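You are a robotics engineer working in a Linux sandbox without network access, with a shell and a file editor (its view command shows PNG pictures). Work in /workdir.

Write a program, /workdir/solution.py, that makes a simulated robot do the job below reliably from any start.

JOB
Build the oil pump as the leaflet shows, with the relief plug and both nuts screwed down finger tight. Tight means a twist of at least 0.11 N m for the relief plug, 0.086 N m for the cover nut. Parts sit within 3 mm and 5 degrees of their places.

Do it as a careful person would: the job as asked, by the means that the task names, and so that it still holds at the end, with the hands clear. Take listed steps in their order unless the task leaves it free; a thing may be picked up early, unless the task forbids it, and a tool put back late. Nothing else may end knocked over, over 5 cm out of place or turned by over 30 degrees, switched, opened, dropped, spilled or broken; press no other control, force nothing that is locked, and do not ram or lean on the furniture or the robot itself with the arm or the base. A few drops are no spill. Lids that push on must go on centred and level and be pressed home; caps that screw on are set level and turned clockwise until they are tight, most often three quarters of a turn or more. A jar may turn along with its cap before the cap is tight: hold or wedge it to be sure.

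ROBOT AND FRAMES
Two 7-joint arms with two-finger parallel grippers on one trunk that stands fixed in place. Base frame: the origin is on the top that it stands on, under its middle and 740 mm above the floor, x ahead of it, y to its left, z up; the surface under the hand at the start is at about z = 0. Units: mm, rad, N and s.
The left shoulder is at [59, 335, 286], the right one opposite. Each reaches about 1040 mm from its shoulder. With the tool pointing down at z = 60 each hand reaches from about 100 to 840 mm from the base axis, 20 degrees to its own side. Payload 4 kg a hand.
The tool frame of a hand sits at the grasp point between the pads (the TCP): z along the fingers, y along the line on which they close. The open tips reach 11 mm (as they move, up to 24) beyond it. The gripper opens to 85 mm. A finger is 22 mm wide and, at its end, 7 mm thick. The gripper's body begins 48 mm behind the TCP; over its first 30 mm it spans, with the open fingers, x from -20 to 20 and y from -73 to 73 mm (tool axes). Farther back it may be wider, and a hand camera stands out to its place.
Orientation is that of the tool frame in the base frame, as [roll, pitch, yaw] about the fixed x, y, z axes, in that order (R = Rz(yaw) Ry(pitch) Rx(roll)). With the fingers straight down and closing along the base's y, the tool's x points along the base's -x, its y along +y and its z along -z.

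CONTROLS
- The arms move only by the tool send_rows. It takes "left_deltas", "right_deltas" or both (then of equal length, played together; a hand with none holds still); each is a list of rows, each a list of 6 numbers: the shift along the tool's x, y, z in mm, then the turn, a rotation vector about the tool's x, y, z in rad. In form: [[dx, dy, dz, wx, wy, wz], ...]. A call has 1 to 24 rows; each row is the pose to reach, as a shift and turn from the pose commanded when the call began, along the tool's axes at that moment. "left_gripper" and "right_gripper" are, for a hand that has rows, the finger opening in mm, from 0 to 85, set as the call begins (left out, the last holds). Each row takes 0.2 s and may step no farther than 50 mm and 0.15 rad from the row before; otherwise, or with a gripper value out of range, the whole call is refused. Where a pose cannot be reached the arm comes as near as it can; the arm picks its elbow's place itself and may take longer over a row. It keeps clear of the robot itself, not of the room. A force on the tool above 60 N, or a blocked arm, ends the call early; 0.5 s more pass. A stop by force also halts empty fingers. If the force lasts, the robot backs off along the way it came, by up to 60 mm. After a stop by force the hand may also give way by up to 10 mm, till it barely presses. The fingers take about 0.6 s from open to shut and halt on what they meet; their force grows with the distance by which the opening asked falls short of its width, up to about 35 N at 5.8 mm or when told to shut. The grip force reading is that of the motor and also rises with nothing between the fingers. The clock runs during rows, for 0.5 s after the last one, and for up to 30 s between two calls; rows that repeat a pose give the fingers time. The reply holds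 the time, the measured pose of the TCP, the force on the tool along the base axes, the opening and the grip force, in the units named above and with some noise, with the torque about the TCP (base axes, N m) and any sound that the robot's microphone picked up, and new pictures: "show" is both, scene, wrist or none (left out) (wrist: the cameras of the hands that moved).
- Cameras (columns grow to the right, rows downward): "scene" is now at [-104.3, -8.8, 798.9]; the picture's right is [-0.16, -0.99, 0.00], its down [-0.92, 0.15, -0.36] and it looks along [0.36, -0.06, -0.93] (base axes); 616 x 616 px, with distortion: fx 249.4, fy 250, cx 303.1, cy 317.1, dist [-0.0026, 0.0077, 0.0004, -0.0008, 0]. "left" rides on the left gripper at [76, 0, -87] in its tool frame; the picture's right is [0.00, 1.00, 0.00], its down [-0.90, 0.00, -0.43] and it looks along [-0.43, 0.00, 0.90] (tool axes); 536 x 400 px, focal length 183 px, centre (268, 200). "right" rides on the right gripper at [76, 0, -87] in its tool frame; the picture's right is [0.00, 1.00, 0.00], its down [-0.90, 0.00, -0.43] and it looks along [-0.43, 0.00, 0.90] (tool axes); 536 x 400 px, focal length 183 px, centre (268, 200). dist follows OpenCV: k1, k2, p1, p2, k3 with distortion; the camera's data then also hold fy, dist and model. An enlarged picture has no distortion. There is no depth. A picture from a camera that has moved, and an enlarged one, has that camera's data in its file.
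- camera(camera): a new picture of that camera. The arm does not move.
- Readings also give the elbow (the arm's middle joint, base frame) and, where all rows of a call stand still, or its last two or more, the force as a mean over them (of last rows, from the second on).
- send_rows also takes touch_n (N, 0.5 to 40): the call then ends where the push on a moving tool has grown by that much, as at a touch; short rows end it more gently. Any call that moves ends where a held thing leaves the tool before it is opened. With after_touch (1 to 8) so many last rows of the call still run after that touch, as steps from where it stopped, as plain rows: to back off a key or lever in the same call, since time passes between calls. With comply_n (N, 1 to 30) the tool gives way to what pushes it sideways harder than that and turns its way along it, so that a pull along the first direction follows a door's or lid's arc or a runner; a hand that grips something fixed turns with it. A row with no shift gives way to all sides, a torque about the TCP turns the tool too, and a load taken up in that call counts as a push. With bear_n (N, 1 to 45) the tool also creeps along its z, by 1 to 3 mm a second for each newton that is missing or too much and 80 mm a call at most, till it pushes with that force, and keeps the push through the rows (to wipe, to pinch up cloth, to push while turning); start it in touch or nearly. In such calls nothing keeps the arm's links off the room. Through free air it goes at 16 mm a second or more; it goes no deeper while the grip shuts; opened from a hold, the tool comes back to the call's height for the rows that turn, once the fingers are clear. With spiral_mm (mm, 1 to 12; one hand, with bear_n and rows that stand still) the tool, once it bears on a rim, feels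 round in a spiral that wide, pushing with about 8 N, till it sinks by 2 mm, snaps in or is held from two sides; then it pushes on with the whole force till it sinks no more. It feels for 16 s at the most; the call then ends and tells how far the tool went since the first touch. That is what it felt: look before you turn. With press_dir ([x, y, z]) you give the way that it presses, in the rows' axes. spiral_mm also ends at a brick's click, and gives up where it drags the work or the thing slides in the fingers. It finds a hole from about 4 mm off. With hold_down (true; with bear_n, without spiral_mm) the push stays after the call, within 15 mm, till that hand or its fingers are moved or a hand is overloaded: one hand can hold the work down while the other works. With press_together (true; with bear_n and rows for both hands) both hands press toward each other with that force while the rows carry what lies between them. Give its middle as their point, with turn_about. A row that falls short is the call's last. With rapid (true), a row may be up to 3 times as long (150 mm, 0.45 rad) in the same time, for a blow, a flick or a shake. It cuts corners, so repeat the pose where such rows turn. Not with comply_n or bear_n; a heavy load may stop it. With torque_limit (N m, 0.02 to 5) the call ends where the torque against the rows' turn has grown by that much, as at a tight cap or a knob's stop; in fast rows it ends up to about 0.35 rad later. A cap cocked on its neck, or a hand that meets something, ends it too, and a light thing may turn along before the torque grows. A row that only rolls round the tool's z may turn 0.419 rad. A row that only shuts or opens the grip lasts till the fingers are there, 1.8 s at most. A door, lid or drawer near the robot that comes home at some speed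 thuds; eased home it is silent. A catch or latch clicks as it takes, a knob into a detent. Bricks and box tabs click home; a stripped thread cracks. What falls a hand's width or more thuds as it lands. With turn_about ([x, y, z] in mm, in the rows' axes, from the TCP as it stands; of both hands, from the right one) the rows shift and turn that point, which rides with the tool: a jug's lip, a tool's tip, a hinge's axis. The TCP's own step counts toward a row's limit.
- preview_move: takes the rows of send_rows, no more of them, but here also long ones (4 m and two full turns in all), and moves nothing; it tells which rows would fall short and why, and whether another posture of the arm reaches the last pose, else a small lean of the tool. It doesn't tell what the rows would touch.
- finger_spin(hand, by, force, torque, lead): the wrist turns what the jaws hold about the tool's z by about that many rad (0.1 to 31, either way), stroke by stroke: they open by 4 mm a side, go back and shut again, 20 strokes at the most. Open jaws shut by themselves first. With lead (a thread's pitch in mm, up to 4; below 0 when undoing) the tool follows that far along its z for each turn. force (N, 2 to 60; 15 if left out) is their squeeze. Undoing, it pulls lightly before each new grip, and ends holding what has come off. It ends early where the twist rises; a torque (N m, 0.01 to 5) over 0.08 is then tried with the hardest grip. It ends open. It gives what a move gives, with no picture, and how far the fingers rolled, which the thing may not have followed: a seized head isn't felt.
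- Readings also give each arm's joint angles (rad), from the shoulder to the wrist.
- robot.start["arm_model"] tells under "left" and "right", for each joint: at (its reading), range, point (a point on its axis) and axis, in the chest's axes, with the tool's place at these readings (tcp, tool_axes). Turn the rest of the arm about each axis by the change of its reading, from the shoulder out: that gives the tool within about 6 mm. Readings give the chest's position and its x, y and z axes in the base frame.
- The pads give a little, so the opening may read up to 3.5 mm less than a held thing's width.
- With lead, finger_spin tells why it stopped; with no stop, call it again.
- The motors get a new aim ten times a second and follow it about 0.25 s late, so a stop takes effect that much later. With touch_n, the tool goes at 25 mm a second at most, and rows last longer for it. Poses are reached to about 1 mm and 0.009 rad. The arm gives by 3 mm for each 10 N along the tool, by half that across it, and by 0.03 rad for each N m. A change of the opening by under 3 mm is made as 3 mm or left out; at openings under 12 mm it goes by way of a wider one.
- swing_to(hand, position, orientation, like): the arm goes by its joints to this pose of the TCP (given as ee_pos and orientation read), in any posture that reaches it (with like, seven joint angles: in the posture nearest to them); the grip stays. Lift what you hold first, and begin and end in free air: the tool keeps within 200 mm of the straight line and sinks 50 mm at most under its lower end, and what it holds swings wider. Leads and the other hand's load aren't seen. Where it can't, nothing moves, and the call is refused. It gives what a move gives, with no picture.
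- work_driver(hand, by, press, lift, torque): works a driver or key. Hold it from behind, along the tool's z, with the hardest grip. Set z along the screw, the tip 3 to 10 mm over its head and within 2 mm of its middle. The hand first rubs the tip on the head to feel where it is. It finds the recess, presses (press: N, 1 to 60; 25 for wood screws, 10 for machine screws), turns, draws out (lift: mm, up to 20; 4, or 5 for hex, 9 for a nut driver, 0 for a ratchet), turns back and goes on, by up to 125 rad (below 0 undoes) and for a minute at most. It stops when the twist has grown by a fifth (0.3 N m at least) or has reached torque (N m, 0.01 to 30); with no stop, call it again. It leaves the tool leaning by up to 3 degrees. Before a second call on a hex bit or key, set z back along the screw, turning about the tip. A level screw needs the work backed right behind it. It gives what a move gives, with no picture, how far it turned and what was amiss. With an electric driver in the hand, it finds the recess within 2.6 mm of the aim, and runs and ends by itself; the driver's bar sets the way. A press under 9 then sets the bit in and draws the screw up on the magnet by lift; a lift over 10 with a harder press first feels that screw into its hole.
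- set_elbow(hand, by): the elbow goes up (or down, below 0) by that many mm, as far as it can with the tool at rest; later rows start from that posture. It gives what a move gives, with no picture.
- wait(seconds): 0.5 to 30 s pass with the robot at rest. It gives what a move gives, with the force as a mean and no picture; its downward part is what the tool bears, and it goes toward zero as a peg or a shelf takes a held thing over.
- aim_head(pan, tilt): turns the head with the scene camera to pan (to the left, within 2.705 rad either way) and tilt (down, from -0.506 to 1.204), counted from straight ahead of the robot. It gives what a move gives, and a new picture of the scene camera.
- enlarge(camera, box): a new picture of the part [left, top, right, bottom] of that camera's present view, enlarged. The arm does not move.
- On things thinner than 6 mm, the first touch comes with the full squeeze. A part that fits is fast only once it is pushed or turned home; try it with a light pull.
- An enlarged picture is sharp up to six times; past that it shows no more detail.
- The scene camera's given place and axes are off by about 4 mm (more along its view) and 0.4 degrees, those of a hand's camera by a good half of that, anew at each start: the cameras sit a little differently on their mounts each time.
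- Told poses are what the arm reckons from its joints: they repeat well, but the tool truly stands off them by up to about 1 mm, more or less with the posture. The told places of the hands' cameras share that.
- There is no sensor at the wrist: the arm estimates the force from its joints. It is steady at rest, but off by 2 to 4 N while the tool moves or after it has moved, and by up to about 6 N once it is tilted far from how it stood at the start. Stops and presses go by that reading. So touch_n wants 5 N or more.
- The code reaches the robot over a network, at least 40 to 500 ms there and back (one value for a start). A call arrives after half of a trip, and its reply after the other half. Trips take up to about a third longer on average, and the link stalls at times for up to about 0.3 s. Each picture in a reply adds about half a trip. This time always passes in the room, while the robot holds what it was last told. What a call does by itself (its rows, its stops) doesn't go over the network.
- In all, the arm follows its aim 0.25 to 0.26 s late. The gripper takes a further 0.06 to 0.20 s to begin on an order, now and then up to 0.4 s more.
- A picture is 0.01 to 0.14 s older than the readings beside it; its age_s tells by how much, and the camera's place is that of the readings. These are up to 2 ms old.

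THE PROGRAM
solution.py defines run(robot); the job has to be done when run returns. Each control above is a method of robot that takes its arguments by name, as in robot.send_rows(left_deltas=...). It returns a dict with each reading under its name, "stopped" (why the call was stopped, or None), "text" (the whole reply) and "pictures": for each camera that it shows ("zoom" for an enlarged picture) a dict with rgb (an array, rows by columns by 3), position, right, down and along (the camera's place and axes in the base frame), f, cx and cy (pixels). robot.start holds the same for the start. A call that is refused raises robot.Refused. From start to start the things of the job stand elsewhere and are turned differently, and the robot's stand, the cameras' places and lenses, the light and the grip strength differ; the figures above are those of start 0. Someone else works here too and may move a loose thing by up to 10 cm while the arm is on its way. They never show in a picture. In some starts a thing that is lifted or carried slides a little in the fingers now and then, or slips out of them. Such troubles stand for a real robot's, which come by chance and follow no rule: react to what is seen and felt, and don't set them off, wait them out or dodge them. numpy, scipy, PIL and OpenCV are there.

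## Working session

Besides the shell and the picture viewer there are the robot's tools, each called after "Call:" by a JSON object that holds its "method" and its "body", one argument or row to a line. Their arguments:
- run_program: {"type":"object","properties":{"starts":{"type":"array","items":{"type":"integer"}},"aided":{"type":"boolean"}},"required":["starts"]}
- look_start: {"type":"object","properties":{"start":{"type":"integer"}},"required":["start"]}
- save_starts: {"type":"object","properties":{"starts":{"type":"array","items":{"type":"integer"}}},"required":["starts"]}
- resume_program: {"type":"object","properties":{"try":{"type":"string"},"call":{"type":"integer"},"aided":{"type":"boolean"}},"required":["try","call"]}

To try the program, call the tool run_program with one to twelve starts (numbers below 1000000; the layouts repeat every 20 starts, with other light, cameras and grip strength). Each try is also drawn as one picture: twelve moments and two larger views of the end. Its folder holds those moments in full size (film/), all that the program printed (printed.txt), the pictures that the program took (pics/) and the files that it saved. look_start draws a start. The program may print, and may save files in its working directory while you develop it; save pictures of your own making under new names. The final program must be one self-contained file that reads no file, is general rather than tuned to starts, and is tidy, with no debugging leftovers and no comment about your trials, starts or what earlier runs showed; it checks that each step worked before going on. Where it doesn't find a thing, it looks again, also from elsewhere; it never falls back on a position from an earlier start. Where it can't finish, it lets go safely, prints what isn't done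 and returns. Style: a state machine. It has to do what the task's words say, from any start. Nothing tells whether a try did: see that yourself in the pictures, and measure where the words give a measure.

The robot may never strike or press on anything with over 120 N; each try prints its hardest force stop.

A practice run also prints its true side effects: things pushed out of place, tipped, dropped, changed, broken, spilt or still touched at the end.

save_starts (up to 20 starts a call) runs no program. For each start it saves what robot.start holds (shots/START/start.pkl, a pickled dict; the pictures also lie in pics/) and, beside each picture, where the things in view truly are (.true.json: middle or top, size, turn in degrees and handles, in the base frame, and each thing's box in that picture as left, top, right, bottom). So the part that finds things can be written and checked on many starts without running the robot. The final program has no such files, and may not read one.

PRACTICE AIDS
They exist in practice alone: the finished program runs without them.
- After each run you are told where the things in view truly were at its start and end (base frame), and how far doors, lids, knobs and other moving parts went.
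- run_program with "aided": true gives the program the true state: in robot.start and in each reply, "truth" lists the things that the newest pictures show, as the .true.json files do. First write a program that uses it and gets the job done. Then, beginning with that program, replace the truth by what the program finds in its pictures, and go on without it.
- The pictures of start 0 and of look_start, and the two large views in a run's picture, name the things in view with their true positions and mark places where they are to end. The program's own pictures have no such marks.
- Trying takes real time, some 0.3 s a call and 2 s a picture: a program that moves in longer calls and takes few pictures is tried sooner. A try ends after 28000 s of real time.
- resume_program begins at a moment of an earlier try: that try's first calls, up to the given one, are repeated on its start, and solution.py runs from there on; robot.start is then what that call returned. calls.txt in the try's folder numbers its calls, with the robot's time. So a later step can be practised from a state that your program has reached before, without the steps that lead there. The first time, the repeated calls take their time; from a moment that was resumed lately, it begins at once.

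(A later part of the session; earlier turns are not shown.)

```bash
cd /workdir && cat src/60_plan.py
```

```text
# ----------------------------------------------------------------------------- the steps of the job

@dataclass(frozen=True)
class Step:
    """A part and its seat. The heights are those of the part's foot."""
    kind: Kind
    at: tuple  # in the pump's frame
    entry: float  # where it first fits something closely
    inside: float  # under this it is past all that can catch it
    let_go: float  # the fingers have to follow it this far
    home: float
    rim: float  # the level that the finger tips have to stay over
    lead: float = 0.0  # the pitch of its thread
    torque: float = 0.0  # the twist that it is tightened with, in N m

    @property
    def hover(self):
        """Where it is lined up."""
        return max(self.entry, BODY_TOP) + 7

    def entered(self, part, pump):
        """Whether a part sits in the mouth of its seat or deeper."""
        foot = apply(inverse(pump.pose), part.pose[:3, 3])
        return spread(foot, self.at) < 2 and self.home - 2 < foot[2] < self.entry + 1


STEPS = (Step(DRIVE, DRIVE_AT, 44, 27, 20, 18, BODY_TOP + 2),
         Step(IDLER, IDLER_AT, BODY_TOP, 50, 45, 32, BODY_TOP),
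         Step(PLUNGER, TOWER_AT, TOWER_TOP, 66.1, 65.6, 18, TOWER_TOP),
         Step(SPRING, TOWER_AT, TOWER_TOP, 66, 62, 38, TOWER_TOP),
         Step(PLUG, TOWER_AT, TOWER_TOP, 78, 71.6, 71.6, TOWER_TOP + 1, lead=1.5, torque=0.19),
         Step(COVER, (0, 0), 104, 65, BODY_TOP, BODY_TOP, BODY_TOP + 9),
         *[Step(NUT, at, STUD_TOP, 72, 65, 65, 66.7, lead=1.25, torque=0.15) for at in STUDS_AT])


def seat_poses(step, bench):
    """The poses that a part may have when it is home."""
    turns = np.arange(24) * TURN / 24
    if step.kind is COVER:
        turns = [0.0]
    elif step.kind is IDLER:
        drive = next(part for part in bench.seated if part.shape is DRIVE)
        turns = PITCH * (np.arange(10) + 0.5) - heading((inverse(bench.pump.pose) @ drive.pose)[:3, 0])
    return [bench.pump.pose @ pose([*step.at, step.home], rot(UP * turn)) for turn in turns]


def at_height(T, z):
    return pose([*T[:2, 3], z], T[:3, :3])


# ----------------------------------------------------------------------------- grips

@dataclass(frozen=True)
class Handle:
    """A stretch of a part's axis where the pads can hold it, closing from count directions."""
    low: float
    high: float
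    width: float
    count: int
    first: float = 0.0
    at: tuple = (0, 0)
    firm: bool = True


HANDLES = {DRIVE: [Handle(40, 72, 12, 24)],
           IDLER: [Handle(0, 25, 38.4, 10, PITCH / 2)],
           PLUNGER: [Handle(1, 20, 14, 24)],
           SPRING: [Handle(0, 32, 13, 24)],
           PLUG: [Handle(8.7, 19.5, 22, 6, TURN / 12), Handle(8.7, 19.5, 25.4, 6, firm=False),
                  Handle(0, 8.7, 16, 12, firm=False)],
           COVER: [Handle(8, 28, 26, 24, at=DRIVE_AT)],
           NUT: [Handle(1.7, 12, 13.1, 6, TURN / 12), Handle(0, 12, 16.8, 12, firm=False)]}
RIGHTS_ITSELF = {NUT: 0.62, PLUG: 0.18, IDLER: 0.2}  # the tilt from which a part that is let go comes to stand
FALLS_OVER = {NUT: 0.53, PLUG: 0.3}  # how far beyond level it may be turned head down, and still come to lie
STEEPEST = 1.06  # the most that the tool leans from the vertical


@dataclass(eq=False)
class Grip:
    tool: np.ndarray  # the tool's pose in the part's frame
    width: float
    cost: float
    axial: bool  # on the part's axis and on its flats, as is needed to screw it in

    @cached_property
    def corners(self):
        """The corners of the finger tips in the part's frame."""
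        return apply(self.tool, np.c_[rectangle(PAD_HALF, self.width / 2 + 7), np.full(4, tip_reach(self.width))])


@lru_cache(maxsize=None)
def pad_places(handle, lean):
    """Where the middle of a handle may lie on the pads, as (aside, depth, cost). Much of it should be covered."""
    along = np.linspace(-0.5, 0.5, 61) * (handle.high - handle.low)
    places = []
    for aside, depth in itertools.product(np.arange(-4, 5) * 3.5, np.arange(-7, 16.1, 1.5)):
        x, z = aside - along * np.sin(lean), depth + along * np.cos(lean)
        on_pad = (abs(x) < PAD_HALF - 1.5) & (z > 1.0) & (z < PAD_LENGTH - 2)
        covered = np.ptp(along) * on_pad.mean()
        if covered > 4.2 and z[on_pad].mean() > 2.5 and (handle.width < 30 or not aside):
            shallow = 1.5 * np.exp(-z[on_pad].mean() / 3)
            places.append((aside, depth, 8 / min(covered, 16) + shallow + 0.5 * abs(np.sin(lean)) + abs(aside) / 12))
    return places


def grips(part):
    """The ways to hold a part as it lies, with the fingers closing about level and pointing down enough."""
    up, lowest = part.pose[2, :3], part.lowest - part.pose[2, 3]
    for handle in HANDLES[part.shape]:
        turns = handle.first + np.arange(handle.count) * TURN / handle.count
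        slopes = [abs(level(turn) @ up) for turn in turns]
        for (turn, slope), lean in itertools.product(zip(turns, slopes), np.arange(-11, 13) * TURN / 24):
            axes = rot(level(turn) * -lean) @ downward(turn + np.pi / 2)
            if slope > (0.45 if abs(up[2]) > 0.87 else min(slopes) + 0.1) or axes[:, 2] @ up > -np.cos(STEEPEST):
                continue
            for aside, depth, cost in pad_places(handle, lean):
                place = [*handle.at, (handle.low + handle.high) / 2] - axes @ [aside, 0, tip_reach(handle.width) - depth]
                grip = Grip(pose(place, axes), handle.width, cost + 0.3 * (not handle.firm),
                            handle.firm and not lean and not aside)
                if (grip.corners @ up).min() > lowest + 1.2:
                    yield grip


# ----------------------------------------------------------------------------- planning one move of a part

HOVER = 45.0  # how far back along its fingers a hand waits and looks before it takes a part
RELEASE = 8.0  # how much the fingers open to let go


@dataclass(eq=False)
class Plan:
    """A hand takes a part with a grip and brings it to a target: its seat, or a better place on the bench."""
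    hand: Hand
    part: Body
    grip: Grip
    opening: float
    targets: Iterator  # of (cost, pose), the best first
    seats: bool

    @property
    def grasp(self):
        return self.part.pose @ self.grip.tool


def backed(T, distance):
    return T @ pose([0, 0, -distance])


def finger_room(bench, T, openings, without=None):
    """The least room round an empty hand at a pose with some openings."""
    skins = [gripper_skin(round(opening)) for opening in openings]
    return min(bench.room(apply(T, points), gaps, without) for points, gaps in skins)


def pose_cost(hand, bench, T, opening, room):
    """What speaks against working at a pose: the arm's strain, little room, unknown things."""
    hover = backed(T, HOVER)
    strain = max(map(hand.strain, (T, hover, at_height(hover, max(hover[2, 3], OVER_PARTS + 50)))))
    if strain >= 1 or room < 1.0:
        return None
    return 1.5 * strain ** 2 + 2.0 / room + 12 * bench.risk(hand.skin(T, opening)[0])


def grasp_cost(hand, bench, part, grip):
    """The cost of taking a part with a grip and the opening to come with, or None."""
    T = part.pose @ grip.tool
    pads = lattice((PAD_HALF, 0, 12), 2) + UP * (tip_reach(grip.width) - 11)
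    faces = np.concatenate([pads + [0, side * (grip.width / 2 + 1), 0] for side in (-1, 1)])
    if hand.strain(T) >= 1 or part.shape.contains(apply(grip.tool, faces)).any():
        return None
    options = []
    for slack in (7.0, 4.5, 2.5):
        opening = grip.width + 2 * slack
        room = finger_room(bench, T, (opening, grip.width), part)
        if room >= 1.0:
            points, gaps = hand.skin(T, opening)
            room = min(room, 2 * (part.distance(points) - gaps).min(),
                       *[finger_room(bench, backed(T, back), [opening], part) for back in (15, HOVER)])
            cost = pose_cost(hand, bench, T, opening, room)
            if cost is not None:
                options.append((cost + 3.0 / slack, opening))
                if room > 4:
                    break
    if not options:
        return None
    cost, opening = min(options)
    eye = apply(backed(T, HOVER), hand.mount[:3, 3])
    return cost + bench.hidden(apply(part.pose, part.shape.points[::12]), eye, part).mean(), opening


def good_targets(hand, bench, part, grip, targets):
    """Of some (cost, target, pose when let go) for a part in a grip, yields (cost, target) for the usable ones."""
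    roll = hand.posture(part.pose @ grip.tool)[3]
    opening = grip.width + RELEASE

    def judge(option):
        target, T = option
        cost = pose_cost(hand, bench, T, opening, finger_room(bench, T, (opening, grip.width), part))
        return None if cost is None else (cost, target)

    options = [(cost + hand.strain(T) ** 2 + 0.1 * abs(hand.posture(T)[3] - roll), (target, T))
               for cost, target, letting_go in targets for T in [letting_go @ grip.tool] if hand.strain(T) < 1]
    return cheapest_first(options, judge, 3)


def plans(hands, bench, part, seats, usable, targets):
    """Plans for a part, the best first. usable gives a further cost for a grip or None, targets the places to try."""
    costs = [(grip.cost + cost, grip) for grip in grips(part) for cost in [usable(grip)] if cost is not None]
    tips = {width: box_skin([(-PAD_HALF, PAD_HALF), (width / 2 + 2.5, width / 2 + 9.5), (-15, 0)], 12) + UP * tip_reach(width)
            for width in {grip.width for _, grip in costs}}
    points = [apply(part.pose @ grip.tool, np.r_[tips[grip.width], tips[grip.width] * [1, -1, 1]]) for _, grip in costs]
    rooms = bench.distances(np.concatenate(points), part, 5.0).reshape(len(costs), -1).min(1) if costs else []
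    options = [(cost + 2 * (1 + part.pose[2, :3] @ grip.tool[:3, 2]) + rank, (hand, grip))
               for (cost, grip), room in zip(costs, rooms) if room >= 1.0 for hand, rank in hands]

    def judge(option):
        hand, grip = option
        grasp = grasp_cost(hand, bench, part, grip)
        places = grasp and good_targets(hand, bench, part, grip, targets(hand, grip))
        first = places and next(places, None)
        return first and (grasp[0] + first[0], Plan(hand, part, grip, grasp[1], itertools.chain([first], places), seats))

    return cheapest_first(options, judge)


def seating_plans(hands, bench, part, step):
    """Plans that bring a part straight to its seat."""
    homes = [(0.0, home, at_height(home, step.let_go)) for home in seat_poses(step, bench)]

    def usable(grip):
        lean = np.arccos(np.clip(-grip.tool[2, 2], -1, 1))
        if lean > 0.8 or step.lead and not grip.axial or grip.corners[:, 2].min() + step.let_go < step.rim + 1.0:
            return None
        return 1.5 * lean

    def targets(hand, grip):
        """For a thread, those with the wrist wound back."""
        return [entry for entry in homes if not step.lead or hand.roll_sign * hand.posture(entry[2] @ grip.tool)[3] < -1.1]

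    return plans(hands, bench, part, True, usable, targets)


def ease_of_taking(hands, bench, place, turn=None):
    """The least strain with which one of some hands can take a part that stands at a place.

    With turn, the part lies there with its head that way, and is to be taken at a slant.
    """
    if turn is None:
        return min(hand.strain(pose(place + 40 * UP, downward(0)), any_roll=True) for hand in hands)
    poses = [pose(place + 35 * UP, rot(0.8 * level(turn + np.pi / 2)) @ downward(turn + side)) for side in (0, np.pi)]
    return min((max(hand.strain(T), hand.strain(backed(T, HOVER))) for T in poses for hand in hands
                if min(finger_room(bench, backed(T, back), [40]) for back in (0, HOVER)) > 5), default=np.inf)


def staging_plans(hands, bench, part, seaters, lying):
    """Plans that stand or lay a part on a bare place within easy reach of a hand that can seat it."""
    kind = part.shape
    ease = lru_cache(maxsize=None)(lambda place, turn=None: ease_of_taking(seaters, bench, np.array(place), turn))
    places = sorted((cost + 3 * ease(tuple(place)), tuple(place)) for cost, place in bench.free_places(part))

    def leaned(grip):
        """The cost of letting go of the part, and its rotation then if the fingers close along y."""
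        axes = grip.tool[:3, :3]
        lean = np.arctan2(axes[2, 0], -axes[2, 2])
        lean = wrap(lean, np.pi) if kind.two_ended else lean
        for daring in np.linspace(0, 1, 4):
            tilt = np.pi / 2 + daring * FALLS_OVER.get(kind, 0.0) if lying else daring * RIGHTS_ITSELF.get(kind, 0.0)
            tool_lean = lean - np.sign(lean) * tilt
            rotation = downward(0) @ rot([0, tool_lean, 0]) @ axes.T
            clear = (grip.corners @ rotation[2]).min() - (kind.corners @ rotation[2]).min()
            if abs(tool_lean) < STEEPEST and clear > 1.2 and (abs(lean) > 0.5 or not lying):
                return 2 * (1 - np.cos(tool_lean)) + 0.5 * daring, rotation
        return None, None

    def targets(hand, grip):
        rotation = leaned(grip)[1]
        for cost, place in [entry for entry in places if 200 < spread(entry[1], hand.shoulder) < 680][:6]:
            for turn in yaws(12):
                T = resting(kind, turn @ rotation, np.array(place)).pose
                later = ease(place, round(heading(T[:3, 2]), 2)) if lying else ease(place)
                if later < 0.9:
                    yield cost + 3 * later ** 2, T, T

    return plans(hands, bench, part, False, lambda grip: leaned(grip)[0], targets)


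def plans_for(hands, seaters, bench, part, step):
    """Plans for the next move of a part, as (cost, plan): to its seat if that is easy, else to a better place."""
    def source(least, later, planner, *arguments):
        """Plans cost at least so much, so they aren't worked out while there are cheaper ones."""
        yield least, None
        for cost, plan in itertools.islice(planner(*arguments), 300):
            yield cost + later, plan

    sources = (source(0.0, 0.0, seating_plans, [entry for entry in hands if entry[0] in seaters], bench, part, step),
               source(6.5, 2.5, staging_plans, hands, bench, part, seaters, False),
               source(15.0, 11.0, staging_plans, hands, bench, part, seaters, True))
    return (entry for entry in heapq.merge(*sources, key=lambda entry: entry[0]) if entry[1])


def drags(hands, bench, part):
    """Ways to draw a cornered part into the open with the edge of the shut finger tips, the best first.

    Each is (cost, (hand, the tool's pose on top of the part, the way to go)).
    """
    corners = apply(part.pose, part.shape.corners)
    foot, top = (np.r_[part.middle[:2], z] for z in (corners[:, 2].min(), corners[:, 2].max()))
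    upper = corners[corners[:, 2] > part.middle[2]]
    options = []
    for turn, length in itertools.product(np.arange(24) * TURN / 24, (20, 35)):
        way = length * level(turn)
        if min(bench.distances(upper + s * way, part).min() for s in (0.25, 0.5, 1)) < 0.5:
            continue
        room = bench.distances(np.array([top + way + 25 * UP]), part)[0]
        falls = bench.distances(np.array([foot + way + 8 * level(turn) - 2 * UP]), part)[0] > 0
        for lean, aside, ahead, side in itertools.product((0.3, 0.5, 0.7), (-8, -4, 0, 4, 8), (0, 3), (-1, 1)):
            axes = rot(lean * level(turn + np.pi / 2)) @ downward(turn + side * np.pi / 2)
            T = pose(top + ahead * level(turn) - axes @ [aside, 7 * side, tip_reach(0)], axes)
            cost = 100 / max(room, 1) + 2 * falls + lean + abs(aside) / 6 + ahead / 6
            options += [(cost, (hand, T, way)) for hand in hands]

    def judge(option):
        hand, T, way = option
        costs = []
        for P in (T, backed(T, 20), shifted(T, way / 2), shifted(T, way)):
            costs.append(pose_cost(hand, bench, P, 0, finger_room(bench, P, [0], part)))
            if costs[-1] is None:
                return None
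        return max(costs), option

    return cheapest_first(options, judge)
```

```bash
cd /workdir && cat src/50_hand.py src/65_close.py
```

```text
# ----------------------------------------------------------------------------- arms

SPAN = (256.0, 708.0)  # the distances from shoulder to wrist that the elbow allows
TOUCH = 6.0  # the push that counts as a touch
BEARING = 10.0  # the push that a part is set into its seat with
GIVE = 0.3  # how far the arm gives under a push, in mm for each N
OVER_PARTS = 108.0  # the height at which an empty hand passes over any part


class Trouble(Exception):
    """Something did not go as planned."""


def downward(yaw):
    """The tool's axes with the fingers down and the camera on the side that yaw points to."""
    return np.c_[level(yaw), -level(yaw + np.pi / 2), -UP]


def between(A, B, count, extra_roll=0.0):
    """Poses from A to B, without A: a straight line, the shortest lean and a roll about the tool's z."""
    lean = swing(A[:3, 2], B[:3, 2])
    roll = heading((rot(lean) @ A[:3, :3]).T @ B[:3, 0]) + extra_roll
    return [pose(A[:3, 3] + s * (B[:3, 3] - A[:3, 3]), rot(s * lean) @ A[:3, :3] @ rot(UP * s * roll))
            for s in np.arange(1, count + 1) / count]


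def apart(A, B):
    """How long the way between two poses is, with a radian counted as 150 mm."""
    turn = np.arccos(np.clip((np.sum(A[:3, :3] * B[:3, :3]) - 1) / 2, -1, 1))
    return float(np.linalg.norm(A[:3, 3] - B[:3, 3]) + 150 * turn)


class Hand:
    """One arm with its gripper and camera. It keeps track of the pose that it was last told."""

    def __init__(self, robot, side):
        self.robot, self.side = robot, side
        self.outward = 1 if side == "left" else -1
        self.bias = np.zeros(3)  # how far its readings are off, against those of the hand that was calibrated first
        self.read(robot.start)
        self.aim, self.opening = self.at, 85.0
        self.camera = Camera(robot, side)
        self.mount = pose(CAMERA_AT, self.at[:3, :3].T @ camera_pose(self.camera.lens)[:3, :3])
        self.calibrated = False
        self.load = None  # what it holds, as a body in the tool's frame
        model = robot.start["arm_model"][side]
        self.shoulder = np.array(robot.start["chest position"]) + model["point"][1]
        self.roll_sign = np.sign(np.array(model["axis"][6]) @ self.at[:3, 2])
        self.roll_zero = self.joints[6] + self.roll_sign * heading(np.array(model["axis"][5]) @ self.at[:3, :3])
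        self.parking = pose([220, self.outward * 560, 430], downward(-self.outward * 0.9))

    def read(self, reply):
        self.reply = reply
        self.at = pose(reply[f"{self.side}_ee_pos"] - self.bias,
                       Rotation.from_euler("xyz", reply[f"{self.side}_orientation"]).as_matrix())
        self.width = reply[f"{self.side}_width"]
        self.joints = np.array(reply[f"{self.side}_joint angles"])
        self.elbow = np.array(reply[f"{self.side}_elbow"])

    @property
    def holding(self):
        return self.load is not None and self.width > 5

    @property
    def held(self):
        """The load in the base frame."""
        return self.load.at(self.at @ self.load.pose)

    def posture(self, T):
        """With the elbow up: the distance from shoulder to wrist, and the wrist's swivel, bend and roll."""
        wrist = T[:3, 3] - WRIST_BACK * T[:3, 2]
        span = np.linalg.norm(wrist - self.shoulder)
        line = (wrist - self.shoulder) / span
        along = (span ** 2 + UPPER_ARM ** 2 - FOREARM ** 2) / (2 * span)
        rise = np.sqrt(max(UPPER_ARM ** 2 - along ** 2, 1.0))
        forearm = (span - along) * line - rise * unit(UP - line * line[2])
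        hinge = cross(forearm, T[:3, 2])
        roll = wrap(self.roll_zero - self.roll_sign * heading(hinge @ T[:3, :3]))
        return span, angle_between(hinge, cross(UP, line)), angle_between(forearm, T[:3, 2]), roll

    def strain(self, T, any_roll=False):
        """0 for an easy pose, 1 at the limit of the arm's reach or of a joint."""
        span, swivel, bend, roll = self.posture(T)
        aside = spread(T[:3, 3] - WRIST_BACK * T[:3, 2], self.shoulder)
        return max(0.0, 1 - (span - SPAN[0]) / 60, 1 - (SPAN[1] - span) / 60, 1 - (aside - 130) / 60,
                   1 - (2.0 - swivel) / 0.6, 1 - (bend - 0.16) / 0.2, 1 - (1.97 - bend) / 0.2,
                   0.0 if any_roll else 1 - (2.92 - abs(roll)) / 0.3)

    def skin(self, T, opening=None):
        """Points on the hand and its load at a pose, with the gaps that they need."""
        points, gaps = gripper_skin(round(self.opening if opening is None else opening))
        if self.load:
            held = apply(self.load.pose, self.load.shape.points[::3])
            points, gaps = np.concatenate([points, held]), np.r_[gaps, np.zeros(len(held))]
        return apply(T, points), gaps

    def outline(self):
        """The convex pieces of the whole arm, where it is now."""
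        wrist = self.at[:3, 3] - WRIST_BACK * self.at[:3, 2]
        joints = [self.shoulder * [1, 1, 0], self.shoulder, self.elbow, wrist]
        return ([tube_skin(a - 30 * unit(b - a), b + 30 * unit(b - a), 54, 30) for a, b in zip(joints, joints[1:])]
                + [apply(self.at, points) for points, _ in gripper_pieces(round(self.width))])

    def path(self, A, B, stride=45.0):
        """The poses of the rows from A to B, rolling the way round that the wrist allows."""
        rolls = np.unwrap([self.posture(T)[3] for T in [A] + between(A, B, 4)])
        if A is self.aim:
            rolls += TURN * np.round((self.joints[6] - rolls[0]) / TURN)
        extra = -self.roll_sign * TURN * np.round(rolls[-1] / TURN) if abs(rolls[-1]) > np.pi else 0.0
        turn = 20 * np.linalg.norm(rotvec(A[:3, :3].T @ between(A, B, 20, extra)[0][:3, :3]))
        return between(A, B, int(max(np.linalg.norm(B[:3, 3] - A[:3, 3]) / stride, turn / 0.135)) + 1, extra)

    def rows(self, poses):
        rows, turn = [], np.zeros(3)
        for step in inverse(self.aim) @ np.array(poses):
            short = rotvec(step[:3, :3])
            turn = min((short, short - TURN * unit(short)), key=lambda v: np.linalg.norm(v - turn))
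            rows.append([float(v) for v in np.r_[step[:3, 3], turn]])
        return rows

    def send(self, poses, opening=None, **options):
        """One call. Returns why it ended early, or None."""
        options[f"{self.side}_deltas"] = self.rows(poses)
        if opening is not None:
            options[f"{self.side}_gripper"] = self.opening = float(np.clip(opening, 0, 85))
        self.read(self.robot.send_rows(**options))
        ended = self.reply["stopped"] or next((key for key in self.reply if "out of reach" in key), None)
        if ended and "left the tool" in ended:
            self.read(self.robot.wait(seconds=1.0))  # till the empty fingers have shut
        self.aim = self.at if ended or "bear_n" in options else poses[-1]
        return ended

    def follow(self, poses, opening=None, rest=0, **options):
        """Goes through some poses, and rests for some rows. Returns why it ended early, or None."""
        poses = list(poses) + [poses[-1]] * rest
        size = int(np.ceil(len(poses) / np.ceil(len(poses) / 22)))
        for first in range(0, len(poses), size):
            ended = self.send(poses[first:first + size], opening, **options)
            if ended:
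                return ended
        if rest and apart(self.aim, self.at) > 2.0:
            self.aim = self.at
        return None

    def move(self, T, stride=45.0, **options):
        return self.follow(self.path(self.aim, T, stride), **options)

    def bring(self, T, stride, **options):
        """Moves the load to a pose, but stops at a touch."""
        return self.move(T @ inverse(self.load.pose), stride, rest=2, touch_n=TOUCH, **options)

    def press(self, poses, **options):
        """Goes through some poses while it bears downward, and then eases off."""
        self.send(poses, bear_n=BEARING, press_dir=[float(v) for v in -self.aim[2, :3]], **options)
        self.send([shifted(self.aim, UP * GIVE * BEARING)])
        self.aim = self.at

    def spin(self, by, lead, torque=0.3):
        """Turns the load about the tool's axis. True if that ended at the torque."""
        self.read(self.robot.finger_spin(hand=self.side, by=by, lead=lead, torque=torque))
        self.aim, self.opening = self.at, self.width
        return "twist" in (self.reply["stopped"] or "")

    def set_fingers(self, opening):
        return self.send([self.aim], opening)

    def reaches(self, poses):
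        """Whether the arm can go through these poses from where it is."""
        some = [poses[int(k)] for k in np.linspace(0, len(poses) - 1, min(len(poses), 24))]
        return "fall short" not in self.robot.preview_move(**{f"{self.side}_deltas": self.rows(some)})["text"]

    def swing_to(self, T):
        """Goes to a pose by the joints, ending with the elbow up."""
        wrist = T[:3, 3] - WRIST_BACK * T[:3, 2]
        _, _, bend, roll = self.posture(T)
        like = [-self.outward * heading(wrist - self.shoulder), -0.1, 0.0, 1.5, 0.0, float(bend), float(roll)]
        angles = Rotation.from_matrix(T[:3, :3]).as_euler("xyz").tolist()
        self.read(self.robot.swing_to(hand=self.side, position=T[:3, 3].tolist(), orientation=angles, like=like))
        self.aim = self.at

    def look(self, point, radius):
        fingers = [apply(self.at, points) for points, _ in gripper_pieces(round(self.width))[:11]]
        view = self.camera.enlarge(self.at @ self.mount, point, radius, fingers)
        view.told[:3, 3] = apply(self.at, self.mount[:3, 3])
        return view


# ----------------------------------------------------------------------------- ways through the air

def routes(hand, bench, goal, opening, margin=12.0):
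    """Ways to a pose, the shortest first: up, across (maybe by way of an easy pose), and down."""
    start = hand.aim
    opening = max(opening, hand.opening)
    ends = [hand.skin(T, opening) for T in (start, goal)]
    strain = max(1.0, hand.strain(start) + 0.05)
    floor = 0.0 if hand.load else min(OVER_PARTS, max(points[:, 2].min() for points, _ in ends) - 1)
    stride = 32.0 if hand.load else 45.0
    legs = {}

    def leg(A, B, upright):
        """The poses of one straight leg and its risk; no poses if it can't be used."""
        if (id(A), id(B)) not in legs:
            poses, risk = [] if A is B else hand.path(A, B, stride), 0.0
            if any(hand.strain(T) > strain for T in poses):
                poses = None
            for T in [] if upright or not poses else between(A, poses[0], 1) + [
                    P for a, b in zip(poses, poses[1:]) for P in between(a, b, 2)] + [A]:
                points, gaps = hand.skin(T, opening)
                risk = max(risk, bench.risk(points))
                if points[:, 2].min() < floor or bench.room(points, gaps) < margin:
                    poses = None
                    break
            legs[id(A), id(B)] = poses, risk
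        return legs[id(A), id(B)]

    rises, falls = ([T] + [shifted(T, UP * z) for z in (25, 50, 80, 120, 180, 250, 330)] for T in (start, goal))
    toward = heading(bench.pump.middle - hand.shoulder)
    hubs = [None] + [pose(hand.shoulder * [1, 1, 0] + 420 * level(toward + turn) + UP * z, downward(toward + turn))
                     for z in (170, 270, 370) for turn in (0, hand.outward * 0.7, hand.outward * 1.5)]
    ways = [[start, a] + [hub] * (hub is not None) + [b, goal] for a in rises for b in falls for hub in hubs]
    ways.sort(key=lambda way: sum(map(apart, way, way[1:])))
    for allowed in (max(bench.risk(points) for points, _ in ends), np.inf):
        for way in ways:
            poses = []
            for k in (0, len(way) - 2, *range(1, len(way) - 2)):
                part, risk = leg(way[k], way[k + 1], k in (0, len(way) - 2))
                if part is None or risk > allowed:
                    break
                poses.append((k, part + part[-1:]))
            else:
                yield [T for _, part in sorted(poses, key=lambda entry: entry[0]) for T in part] or [goal]


def travel(hand, bench, goal, opening=None, then=()):
    """Takes a hand to a pose. False if there is no way there, or on through the poses of then."""
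    opening = hand.opening if opening is None else opening
    for poses in itertools.islice(routes(hand, bench, goal, opening), 0, 12, 5):
        if hand.reaches(poses + list(then)):
            ended = hand.follow(poses, opening if opening < hand.opening else None, rest=3)
            if ended:
                raise Trouble(f"the {hand.side} hand was stopped on its way: {ended}")
            if opening > hand.opening:
                hand.set_fingers(opening)
            return True
    return False


def ball(point):
    """Points round a place, over the bench top."""
    return point + lattice((8, 8, 8), 8) + UP * max(0.0, 9 - point[2])


def viewpoints(hand, bench, points, earlier=(), distance=135.0, without=None, slant=0.45):
    """Poses from which a hand's camera sees some points well and from another side than earlier, the best first."""
    point = points.mean(0)
    leans = [np.zeros(3)] + [size * level(k * TURN / 6) for size in (0.35, 0.7) for k in range(6)]
    sides = [unit(view.eye - point) for view in earlier]
    options = []
    aheads = (-45, 0, 50) if slant else (50, CAMERA_AT[0])
    for lean, yaw, ahead, farther in itertools.product(leans, np.arange(12) * TURN / 12, aheads, (0, 60, 150)):
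        axes = rot(lean) @ downward(yaw)
        T = pose(point - axes @ [ahead, 0, distance + farther], axes)
        side = unit(apply(T, hand.mount[:3, 3]) - point)
        sameness = sum(max(0.0, 0.65 - angle_between(side, other)) for other in sides)
        cost = (5 * sameness + 1.5 * abs(angle_between(side, UP) - slant) + 1.2 * np.linalg.norm(lean) + farther / 150
                + apart(hand.aim, T) / 900)
        options.append((cost, T))

    def judge(T):
        skin, gaps = hand.skin(T, 85)
        if hand.strain(T) >= 1 or skin[:, 2].min() < OVER_PARTS or bench.room(skin, gaps) < 14:
            return None
        hidden = bench.hidden(points, apply(T, hand.mount[:3, 3]), without)
        return 0.5 * hand.strain(T) + 4 * hidden.mean() + 12 * bench.risk(skin), T

    return cheapest_first(options, judge, 200)


# ----------------------------------------------------------------------------- measuring at close range

CAMERA_DOUBT = (2, 2, 3, 0.004, 0.004, 0.004)
HEAD_DOUBT = (4, 4, 6, 0.007, 0.007, 0.007)
NEARLY_FIXED = (1.2, 1.2, 0.01, 1e-4, 1e-4, 0.006)
RESTING = (3, 3, 0.3, 0.01, 0.01, 0.15)
GRIPPED = (0.5, 0.2, 1.0, 0.004, 0.02, 0.02)  # in the tool's axes
SLID = (0.9, 0.3, 5, 0.005, 0.2, 0.1)  # with z along the way that its weight pulls it
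SEATED = (0.5, 0.5, 3, 0.01, 0.01, 0.2)


def calibrate(pump, views):
    """The pump as some views of one hand's camera show it. Corrects that camera's place on its mount."""
    pump = fit(pump, views, (10, 6, 4), FLAT)
    for reaches in ((4, 3, 2, 1), (1, 0.6, 0.5)):
        pump = fit(pump, views, reaches, FLAT, camera_doubt=CAMERA_DOUBT)
    return pump


def find_in_hand(hand, view, others):
    """The load as a view shows it, where it was gripped or else slid along the pads, as (support, body)."""
    held, pads = hand.held, hand.at @ pose(UP * (tip_reach(hand.width) - 8))
    firm = best_fit([held], [view], (1.2, 0.8, 0.6), GRIPPED, others, pads)
    pads = pads @ pose(rotation=rot([0, np.arctan2(-pads[2, 0], -pads[2, 2]), 0]))
    slides = itertools.product(range(-6, 16, 3), (-0.4, -0.2, 0, 0.2, 0.4))
    guesses = [held.at(pads @ pose(UP * way, rot([0, turn, 0])) @ inverse(pads) @ held.pose) for way, turn in slides]
    slid = best_fit(guesses, [view], CLOSE, SLID, others, pads)
    return slid if slid[0] > firm[0] + 0.08 else firm


def find_in_seat(step, home, views, others):
    """A part at or over its seat, as (support, body)."""
    kind = step.kind
    turns = yaws(8, kind.period) if kind.period and kind is not COVER else [np.eye(3)]
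    heights = np.arange(0, step.entry - step.home + 3, 1.5)[:, None] * UP
    guesses = search(kind, [home[:3, :3] @ turn for turn in turns], home[:3, 3], heights, views, 1.0, others,
                     keep=3, colour=kind.colour)
    return best_fit([Body(kind, home)] + guesses, views, (1.5, 1.0, 0.8, 0.6), SEATED, others)
```

```bash
cd /workdir && cat src/25_things.py src/45_gripper.py src/48_bench.py dev/hook.py dev/res.sh dev/lg.sh; cat /tmp/x4.py; ls runs | tail -20
```

```text
def cylinder(radius, z0, z1, at=(0, 0), **options):
    return Prism(None, [(z0, radius), (z1, radius)], at, **options)


def slab(half_x, half_y, height, at=(0, 0)):
    return Prism(rectangle(half_x, half_y), [(0, 1), (height - 1, 1), (height, 0.988)], at)


HEXAGON = regular(6)
TEETH = toothed([(12.75, 2.25), (14.2, 2.5), (15.7, 2.6), (17.2, 2.23), (18.6, 1.59), (19.95, 0.6)], 10)
PITCH = TURN / 10
FLANGE = rounded([(s * x, s * y) for s in (1, -1) for x, y in ((55.6, 27.6), (55.6, 1.4), (25, -27.6))], 12.5)

# The pump's frame lies on the bench: x from the drive gear to the idler, y toward the relief tower.
DRIVE_AT, IDLER_AT, TOWER_AT, STUDS_AT = (-17, 0), (17, 0), (0, 66), ((52, 24), (-52, -24))
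HOLDER_TOP, PLATE_TOP, BODY_TOP, TOWER_TOP, STUD_TOP = 10.0, 12.0, 57.0, 79.0, 73.0
PLATE = slab(85.1, 72, PLATE_TOP, (0, 19))
PUMP = Shape([PLATE,
              Prism(FLANGE, [(PLATE_TOP, 1), (BODY_TOP, 1)]),
              cylinder(20.3, 32, BODY_TOP, DRIVE_AT, hole=True),
              cylinder(20.3, 32, BODY_TOP, IDLER_AT, hole=True),
              cylinder(6.15, 18, 32, DRIVE_AT, hole=True),
              Prism(None, [(31, 5.95), (54.7, 5.95), (55.5, 5.15)], IDLER_AT),
              *[cylinder(4, 40, STUD_TOP, at) for at in STUDS_AT],
              cylinder(14, PLATE_TOP, TOWER_TOP, TOWER_AT),
              cylinder(8.3, 68, TOWER_TOP, TOWER_AT, hole=True),
              cylinder(7.3, 18, 68, TOWER_AT, hole=True, drawn=False),
              Prism(rectangle(11, 8), [(PLATE_TOP, 1), (44, 1)], (0, 46), drawn=False),
              Prism(rectangle(12, 5), [(20, 1), (46, 1)], (0, -44), drawn=False),
              *[cylinder(7, PLATE_TOP, 19, (x, y), drawn=False) for x in (-76, 76) for y in (-44, 82)]], gap=2.0)
RELIEF_HOLDER = Shape([slab(85, 60, 10),
                       *[piece for x, outer, top in ((-55, 12, 15), (0, 11.5, 22), (55, 13, 22))
                         for piece in (cylinder(outer, 9, top, (x, 30)),
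                                       cylinder(outer - 4.5, 10, top, (x, 30), hole=True))],
                       *[cylinder(r, 9, top, (x, -30)) for x in (-30, 30) for r, top in ((7, 13), (3.5, 19))]], gap=2.0)
GEAR_HOLDER = Shape([slab(85, 55, 10), cylinder(12.5, 9, 15, (-41, 0)), cylinder(5.3, 9, 24, (-41, 0)),
                     cylinder(11, 9, 26, (45, 0)), cylinder(6.5, 10, 26, (45, 0), hole=True)], gap=2.0)
# The leaflet is a board that leans back over its foot; its frame has z along the ridge and y up.
LEAFLET = Shape([Prism([(64.5, -88), (64.5, 177), (-128.5, -88)], [(-210, 1), (210, 1)], (32, 88))], gap=6.0)
LEAFLET_UP = np.array([[0.0, 0.0, 1.0], [1.0, 0.0, 0.0], [0.0, 1.0, 0.0]])


class Kind(Shape):
    """A kind of part. A two-ended one may go in either way up."""

    def __init__(self, name, colour, period, prisms, two_ended=False, gap=1.0):
        super().__init__(prisms, gap)
        self.name, self.colour, self.period, self.two_ended = name, colour, period, two_ended


DRIVE = Kind("drive gear", "grey", PITCH,
             [Prism(None, [(0, 5.3), (0.7, 6), (71.3, 6), (72, 5.3)]), Prism(TEETH, [(14, 1), (39, 1)]),
              Prism(HEXAGON, [(71, 4.5), (85, 4.5), (86, 3.95)], drawn=False)])
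IDLER = Kind("idler gear", "grey", PITCH, [Prism(TEETH, [(0, 1), (25, 1)]), cylinder(6.13, 0, 25, hole=True)], True)
PLUNGER = Kind("relief plunger", "brass", 0, [Prism(None, [(0, 6), (1, 7), (19, 7), (20, 6)])], True)
SPRING = Kind("relief spring", "blue", 0, [cylinder(6.23, 0, 32), cylinder(4.42, 0, 32, hole=True)], True)
PLUG = Kind("relief plug", "brass", TURN / 6, [cylinder(8, 0, 9), Prism(HEXAGON, [(8.7, 11), (19.5, 11), (20.8, 10)])])
COVER = Kind("pump cover", "grey", TURN,
             [Prism(FLANGE, [(0, 1), (8, 1)]), cylinder(13, 7, 28, DRIVE_AT), cylinder(6.3, 0, 28, DRIVE_AT, hole=True),
              *[cylinder(4.4, 0, 8, at, hole=True) for at in STUDS_AT],
              Prism(rectangle(19, 2.3), [(7, 1), (14, 1)], (15, 0), drawn=False)], gap=1.5)
NUT = Kind("cover nut", "brass", TURN / 6,
           [cylinder(8.4, 0, 1.7), Prism(HEXAGON, [(1, 6.55), (12, 6.55)]), cylinder(4.2, 0, 12, hole=True)], gap=0.7)
KINDS = (DRIVE, IDLER, PLUNGER, SPRING, PLUG, COVER, NUT)


# ----------------------------------------------------------------------------- the gripper's shape

PAD_HALF, PAD_LENGTH = 11.0, 37.5
CAMERA_AT = (76, 0, -87)
UPPER_ARM, FOREARM, WRIST_BACK = 420.8, 314.4, 310.0


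def tip_reach(opening):
    """How far the finger tips reach beyond the TCP at an opening."""
    return np.sqrt(57.5 ** 2 - (opening / 2 - 5.7) ** 2) - 33.0


def box_skin(spans, step):
    axes = [np.linspace(a, b, int(abs(b - a) / step) + 2) for a, b in spans]
    grid = np.stack(np.meshgrid(*axes, indexing="ij"), -1)
    skin = np.ones(grid.shape[:3], bool)
    skin[1:-1, 1:-1, 1:-1] = False
    return grid[skin]


def tube_skin(a, b, radius, step):
    side = unit(np.cross(b - a, [0.31, 0.93, 0.17]))
    ring = regular(int(TURN * radius / step) + 4) @ [side, np.cross(unit(b - a), side)] * radius
    return (np.linspace(a, b, int(np.linalg.norm(b - a) / step) + 2)[:, None] + ring).reshape(-1, 3)


@lru_cache(maxsize=None)
def gripper_pieces(opening):
    """The convex pieces of a hand in its tool frame, each as points on its skin and the gap that they need."""
    half, tip = opening / 2, tip_reach(opening)
    finger = [(PAD_HALF, (0, 7), (-PAD_LENGTH, 0), 2.5, 0.0), (9, (7, 13), (-PAD_LENGTH, -4.5), 3.5, 0.0),
              (19, (0, 14), (-58, -38), 6, 1.0), (14, (13, 21), (-45, -30), 6, 1.0), (14, (14, 32), (-60, -41), 6, 1.0)]
    pieces = [(box_skin([(-x, x), side * (half + np.array(y)), tip + np.array(z)], step), gap)
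              for side in (-1, 1) for x, y, z, step, gap in finger]
    return pieces + [(box_skin([(-20, 20), (-66, 66), (-78, min(tip - 57, -40))], 10), 3.0),
                     (box_skin([(40, 95), (-25, 25), (-113, -75)], 12), 5.0),
                     (box_skin([(-60, -37), (-25, 25), (-115, -75)], 12), 5.0),
                     (tube_skin(-75 * UP, -125 * UP, 41, 12), 5.0),
                     (tube_skin(-125 * UP, -185 * UP, 58, 20), 8.0),
                     (tube_skin(-185 * UP, -360 * UP, 50, 25), 10.0)]


@lru_cache(maxsize=None)
def gripper_skin(opening):
    pieces = gripper_pieces(opening)
    return np.concatenate([p for p, _ in pieces]), np.concatenate([np.full(len(p), gap) for p, gap in pieces])


# ----------------------------------------------------------------------------- what is on the bench

TALLEST = 245.0  # no unknown thing on the bench is taken to be taller than this
CELL = 5.0
COLUMN = Shape([cylinder(50, 0, 340)], gap=20.0)
POST = Shape([cylinder(53, 0, 25), Prism(rectangle(38, 26), [(0, 1), (330, 1)])], gap=20.0)


class Bench:
    """The things that have been found, and a map of where the bare bench has been seen."""

    def __init__(self, shoulders):
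        self.robot = [Body(POST, np.eye(4))] + [Body(COLUMN, pose(s * [1, 1, 0])) for s in shoulders]
        self.pump = self.leaflet = None
        self.holders, self.parts, self.seated = [], [], []
        self.cells = (lattice((700, 1000, 0), CELL) + [400, 0, 0]).reshape(281, 401, 3)
        self.bare = np.zeros(self.cells.shape[:2], bool)
        self.unknown = np.all([np.linalg.norm(self.cells - body.pose[:3, 3], axis=2) > 100 for body in self.robot], axis=0)

    def things(self, without=None):
        bodies = (self.pump, self.leaflet, *self.holders, *self.parts, *self.seated)
        return [body for body in bodies if body and body is not without]

    def near(self, point, reach, without=None):
        return [body for body in self.things(without) if spread(body.middle, point) < body.shape.radius + reach]

    def accounts_for(self, point):
        """Whether a known part lies at a place."""
        return any(part.distance(np.r_[point[:2], part.lowest + 4][None])[0] < 4 for part in self.parts)

    def index(self, points):
        cells = np.clip(np.rint((points - self.cells[0, 0])[..., :2] / CELL), 0, np.array(self.bare.shape) - 1)
        return cells[..., 0].astype(int), cells[..., 1].astype(int)

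    def take_in(self, view, least=0.0):
        """Updates the maps from a view. Unknown is what no view has shown as bare bench or as a known thing.

        Patches under least mm2 are taken for low things, which a hand passes over.
        """
        pixels = view.index(view.project(self.cells))
        shown = view.clear[pixels] & (np.linalg.norm(self.cells - view.eye, axis=2) < 1.9 * view.eye[2])
        self.bare[shown] = grown(grown(view.colours["bench"], -3), 3)[pixels][shown]
        low = [piece for body in self.things(self.leaflet) for piece in body.pieces()]
        if self.leaflet:
            low.append(self.leaflet.pieces()[0] * [1, 1, 0])
        unknown = ~(self.bare & shown | grown(view.cover(low)[pixels] & shown, 3))
        _, labels, stats, _ = cv2.connectedComponentsWithStats(grown(grown(unknown, -2), 2).astype(np.uint8))
        self.unknown &= (labels > 0) & (stats[labels, cv2.CC_STAT_AREA] * CELL ** 2 > least)
        self.unknown = grown(grown(self.unknown, -2), 2)

    def distances(self, points, without=None, far=40.0):
        """Each point's distance from the bench top and from anything known, as far as it is under far."""
        least = np.minimum(points[:, 2], far)
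        for body in self.things(without) + self.robot:
            doubt = 5.0 if body is self.leaflet or body in self.robot else 0.0
            near = np.sum((points - body.middle) ** 2, axis=1) < (body.shape.radius + far) ** 2
            if near.any():
                least[near] = np.minimum(least[near], body.distance(points[near], far) - doubt)
        return least

    def room(self, points, gaps, without=None):
        """The least free distance round some points, less the gaps that they need."""
        return float((self.distances(points, without) - gaps).min())

    def free_places(self, part):
        """Bare places near the pump where a part can be put down, as (cost, place)."""
        _, labels, stats, _ = cv2.connectedComponentsWithStats((~self.bare).astype(np.uint8))
        own = np.linalg.norm(self.cells - part.middle * [1, 1, 0], axis=2) < part.shape.radius + 25
        taken = (labels > 0) & (stats[labels, cv2.CC_STAT_AREA] > 3) & ~own
        clear = cv2.distanceTransform((~taken).astype(np.uint8), cv2.DIST_L2, 5) * CELL
        for place, room in zip(self.cells[::8, ::8].reshape(-1, 3), clear[::8, ::8].ravel()):
            if room > part.shape.radius + 20 and spread(place, self.pump.middle) < 420 and place[0] > 200:
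                room = min(room, *[body.distance(place[None] + 5 * UP, 120)[0] for body in self.things(part)])
                if room > part.shape.radius + 20:
                    yield 60 / (room - part.shape.radius) + spread(place, self.pump.middle) / 400, place

    def hidden(self, points, eye, without=None):
        """Which points lie behind something known."""
        return np.any([body.hides(points, eye) for body in self.things(without) + self.robot], axis=0)

    def risk(self, points):
        """0 if none of some points lies where an unknown thing may stand; else 1 and the share of those that do."""
        inside = self.unknown[self.index(points)] & (points[:, 2] < TALLEST)
        return float(inside.any() + inside.mean())



# ---- development hooks
import pickle,time,os,traceback
np.set_printoptions(precision=2,suppress=True,linewidth=220)
CLK=[0.0,0]; JOB=[]
def log(*a): open('log.txt','a').write(f'{CLK[0]:6.1f} '+' '.join(f'{x:.2f}' if isinstance(x,float) else str(x) for x in a)+'\n')
VIEWS=[]
_enl=Camera.enlarge
def _enlarge(self,place,point,radius,in_front=()):
    v=_enl(self,place,point,radius,in_front); v.n=len(VIEWS); VIEWS.append(0); return v
Camera.enlarge=_enlarge
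def pk(v): return dict(pic={k:x for k,x in v.picture.items() if k!='rgb'},png=cv2.imencode('.png',v.rgb)[1],told=v.told,clear=np.packbits(v.clear),cam=v.camera.name,corr=v.camera.correction,tint=v.camera.bench_tint,n=v.n)
SH={PUMP:'PUMP',LEAFLET:'LEAFLET',GEAR_HOLDER:'GEAR_HOLDER',RELIEF_HOLDER:'RELIEF_HOLDER',DRIVE:'DRIVE',IDLER:'IDLER',PLUNGER:'PLUNGER',SPRING:'SPRING',PLUG:'PLUG',COVER:'COVER',NUT:'NUT'}
def pb(b): return b and (SH[b.shape],b.pose)
def pbench():
    b=JOB[0].bench; return dict(pump=pb(b.pump),leaflet=pb(b.leaflet),holders=[pb(x) for x in b.holders],parts=[pb(x) for x in b.parts],seated=[pb(x) for x in b.seated],unknown=np.packbits(b.unknown),bare=np.packbits(b.bare))
def dump(tag,views,bodies,**more):
    pickle.dump(dict(tag=tag,views=[pk(v) for v in views],bodies=[pb(b) for b in bodies],bench=pbench(),**more),open(f'v{views[0].n:03d}_{tag}.pkl','wb'))
def deg(R): return np.degrees(rotvec(R))
def desc(b): return b and f'{b.shape.name.split()[-1]} {b.middle} t{np.degrees(np.arccos(np.clip(b.axis[2],-1,1))):.0f}'
_read=Hand.read
def _rd(self,reply):
    _read(self,reply); CLK[0]=reply['clock']
    for k in reply:
        if any(w in k for w in('sound','hear','left the','micro')): log('  !!',k,reply[k])
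Hand.read=_rd
def _reaches(self,poses):
    some = [poses[int(k)] for k in np.linspace(0, len(poses) - 1, min(len(poses), 24))]
    t=self.robot.preview_move(**{f"{self.side}_deltas": self.rows(some)})["text"]
    if 'fall short' in t: log('  PREVIEW',poses[-1][:3,3],t[:260].replace('\n',' '))
    return 'fall short' not in t
Hand.reaches=_reaches
_send=Hand.send
def _sd(self,poses,opening=None,**o):
    e=_send(self,poses,opening,**o)
    if e or o or self.load or opening==0:
        d=inverse(poses[-1])@self.at; x=[f'{k}: {v}' for k,v in self.reply.items() if not k.startswith(('left_','right_','chest','head','text','clock','pictures','truth','stopped','left joints','right joints'))]
        foot=apply(inverse(JOB[0].bench.pump.pose),self.held.pose[:3,3]) if self.load else self.at[:3,3]
        log('   send',len(poses),','.join(o),'foot' if self.load else 'at',foot,'err',d[:3,3],deg(d[:3,:3]),'w',float(self.width),'F',np.array(self.reply[f'{self.side}_ft_force']),(e or '').replace('the force on the tool changed by as much as was asked','TOUCH').split('; the comm')[0][:120],*x)
    return e
Hand.send=_sd
_spin=Hand.spin
def _sp(self,*a):
    r=_spin(self,*a); log('   spin',a,'foot',apply(inverse(JOB[0].bench.pump.pose),self.held.pose[:3,3]),'tilt',float(np.degrees(np.arccos(-self.at[2,2]))),'w',float(self.width),self.reply.get('fingers rolled'),self.reply.get('strokes'),self.reply['stopped']); return r
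Hand.spin=_sp
_rec=recognise
def recognise(spot,views,bench):
    b=_rec(spot,views,bench); log('  spot',views[0].n,spot.kinds[0].name.split()[-1],spot.middle,float(spot.merit),'->',desc(b),support(b,views,bench.near(b.middle,80)) if b else '')
    dump('rec',views,[b],spot=([SH[k] for k in spot.kinds],spot.middle,spot.merit,spot.reach)); return b
_cal=calibrate
def calibrate(p,views):
    b=_cal(p,views); c=views[0].camera.correction; log('  cal',views[0].n,b.pose[:3,3],float(np.degrees(heading(b.pose[:3,0]))),support(b,views),c[:3,3],deg(c[:3,:3])); dump('cal',views,[b]); return b
_fih=find_in_hand
def find_in_hand(hand,view,others):
    q,b=_fih(hand,view,others); h=hand.held; A=hand.at[:3,:3]
    log('  in hand',view.n,q,support(h,[view],others),'shift',(b.middle-h.middle)@A,'turn',deg(b.pose[:3,:3]@h.pose[:3,:3].T)@A); dump('hand',[view],[b,h],at=hand.at,width=hand.width); return q,b
_fis=find_in_seat
def find_in_seat(step,home,views,others):
    q,b=_fis(step,home,views,others); d=inverse(JOB[0].bench.pump.pose)@b.pose
    log('  in seat',views[0].n,q,d[:3,3]-[*step.at,step.home],'turn',deg(b.pose[:3,:3]@home[:3,:3].T),'colour',colour_share(b,views,others)); dump('seat',views,[b],home=home,step=STEPS.index(step)); return q,b
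_bf=best_fit
def best_fit(bodies,views,reaches,doubt,others=(),frame=None):
    q,b=_bf(bodies,views,reaches,doubt,others,frame)
    if doubt is RESTING: log('  hover',views[0].n,q,b.middle-bodies[0].middle,deg(b.pose[:3,:3]@bodies[0].pose[:3,:3].T)); dump('hover',views,[b,bodies[0]])
    return q,b
_fit=fit
def fit(body,views,reaches,doubt=FREE,others=(),frame=None,camera_doubt=None):
    b=_fit(body,views,reaches,doubt,others,frame,camera_doubt)
    if doubt is NEARLY_FIXED: log('  pump',support(b,views,others),(b.pose@inverse(body.pose)@frame-frame)[:3,3],deg(b.pose[:3,:3]@body.pose[:3,:3].T)[2:])
    return b
_ns=Job.note_spots
def _note(self,views):
    n=len(self.spots); _ns(self,views); log('  spots',views[0].n,[(s.kinds[0].name.split()[-1][:5],*map(int,s.middle[:2]),round(float(s.merit),1)) for s in self.spots[n:]][:24]); dump('spots',views,[])
Job.note_spots=_note
def _wrap(name):
    f=getattr(Job,name)
    def g(self):
        if name not in('find','search'): log(name.upper(),self.steps[0].kind.name if self.steps else '',self.hand and self.hand.side)
        try: r=f(self)
        except Exception as e:
            log('TROUBLE',name,repr(e)[:300])
            if not isinstance(e,(Trouble,self.robot.Refused)): log(traceback.format_exc())
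            raise
        if name=='choose':
            p=self.plan; T=p.grasp; log('  plan',p.hand.side,'seat' if p.seats else 'STAGE',desc(p.part),'lean',float(np.degrees(np.arccos(np.clip(-T[2,2],-1,1)))),'w',p.grip.width,float(p.opening),'tips',float(p.grip.corners[:,2].min()))
        return r
    setattr(Job,name,g)
for _s in State:
    if _s is not State.END: _wrap(_s.name.lower())
import io,zlib,base64,copy,sys,types
class Counting:
    def __init__(s,r): s.r=r; s.start=r.start; s.Refused=r.Refused
    def __getattr__(s,k):
        def call(**a):
            out=getattr(s.r,k)(**a); CLK[1]+=1; return out
        return call
def freeze(job):
    m=sys.modules.setdefault(Job.__module__,types.ModuleType('x'))
    for n in('Hand','Camera','Bench','Body','Plan','Grip','Spot'): setattr(m,n,globals()[n])
    class P(pickle.Pickler):
        def persistent_id(s,o):
            if o is job.robot: return 'robot'
            if isinstance(o,Shape): return SH.get(o) or ('POST' if o is POST else 'COLUMN')
            if o is job.overview: return 'list'
            if o is job.head_aims: return 'aims'
            if o is job.bench.cells: return 'cells'
            if isinstance(o,Step): return f'step{STEPS.index(o)}'
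            if isinstance(o,np.ndarray) and o.ndim==3 and o.dtype==np.uint8: return f'zeros{o.shape}'
            if isinstance(o,Iterator): return 'iter'
    b=io.BytesIO(); P(b).dump(job.__dict__); return zlib.compress(b.getvalue())
def thaw(data,robot):
    class U(pickle.Unpickler):
        def find_class(s,m,n): return globals()[n] if n in('Hand','Camera','Bench','Body','Plan','Grip','Spot') else super().find_class(m,n)
        def persistent_load(s,k):
            if k.startswith('zeros'): return np.zeros(eval(k[5:]),np.uint8)
            if k.startswith('step'): return STEPS[int(k[4:])]
            return dict(robot=robot,list=[],aims=itertools.cycle(HEAD_AIMS),iter=iter(()),cells=Bench([]).cells).get(k,globals().get(k))
    j=Job.__new__(Job); j.failed=[]; j.__dict__.update(U(io.BytesIO(zlib.decompress(data))).load()); return j
def _keep(name):
    f=getattr(Job,name)
    def g(self):
        try: open(f's{CLK[1]:04d}_{name}.z','wb').write(freeze(self))
        except Exception as e: log('freeze failed',repr(e))
        return f(self)
    setattr(Job,name,g)
for _s in('find','choose','seat','screw','check','set_down','drag','push_home'): _keep(_s)
def run(robot):
    t0=time.time(); robot=Counting(robot); first=State.START
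    if 'FROZEN' in globals(): j=thaw(base64.b64decode(FROZEN[0]),robot); first=State[FROZEN[1]]; CLK[1]=FROZEN[2]
    else: j=Job(robot)
    JOB.append(j)
    if 'experiment' in globals(): experiment(j)
    else: j.run(first)
    print(f'clock {CLK[0]:.0f} views {len(VIEWS)} real {time.time()-t0:.0f}')
#!/bin/bash
# res.sh rundir call state [extras]
cd /workdir; f=$(printf "runs/$1/s%04d_$3.z" $2); echo "FROZEN=('$(base64 -w0 $f)','${3^^}',$2)" > /tmp/frozen.py; shift 3
dev/build.sh dev/hook.py /tmp/frozen.py "$@"
#!/bin/bash
# lg.sh run start from to : compact log between robot times
awk -v a=${3:-0} -v b=${4:-99999} '$1+0>=a && $1+0<=b' /workdir/runs/$(printf %03d $1)_start$2/log.txt | grep -v -E "freeze|CHOOSE|GRASP|CARRY|SEAT|CHECK|SCREW|send 1  foot" | sed -e 's/bear_n,press_dir/BEAR/' -e 's/err \[[^]]*\] \[[^]]*\]//' -e 's/  */ /g' -e 's/\[ /[/g' | cut -c1-${5:-190}

def experiment(job):
    job.steps=job.steps[:1]; job.efforts=8
    job.run(State.CHECK)
024_start1
024_start7
024_start8
025_start15
026_start2
026_start4
026_start5
026_start6
027_start4
028_start4
029_start4
030_start4
031_start11
031_start15
031_start3
031_start9
032_start15
033_start3
034_start3
035_start11
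```

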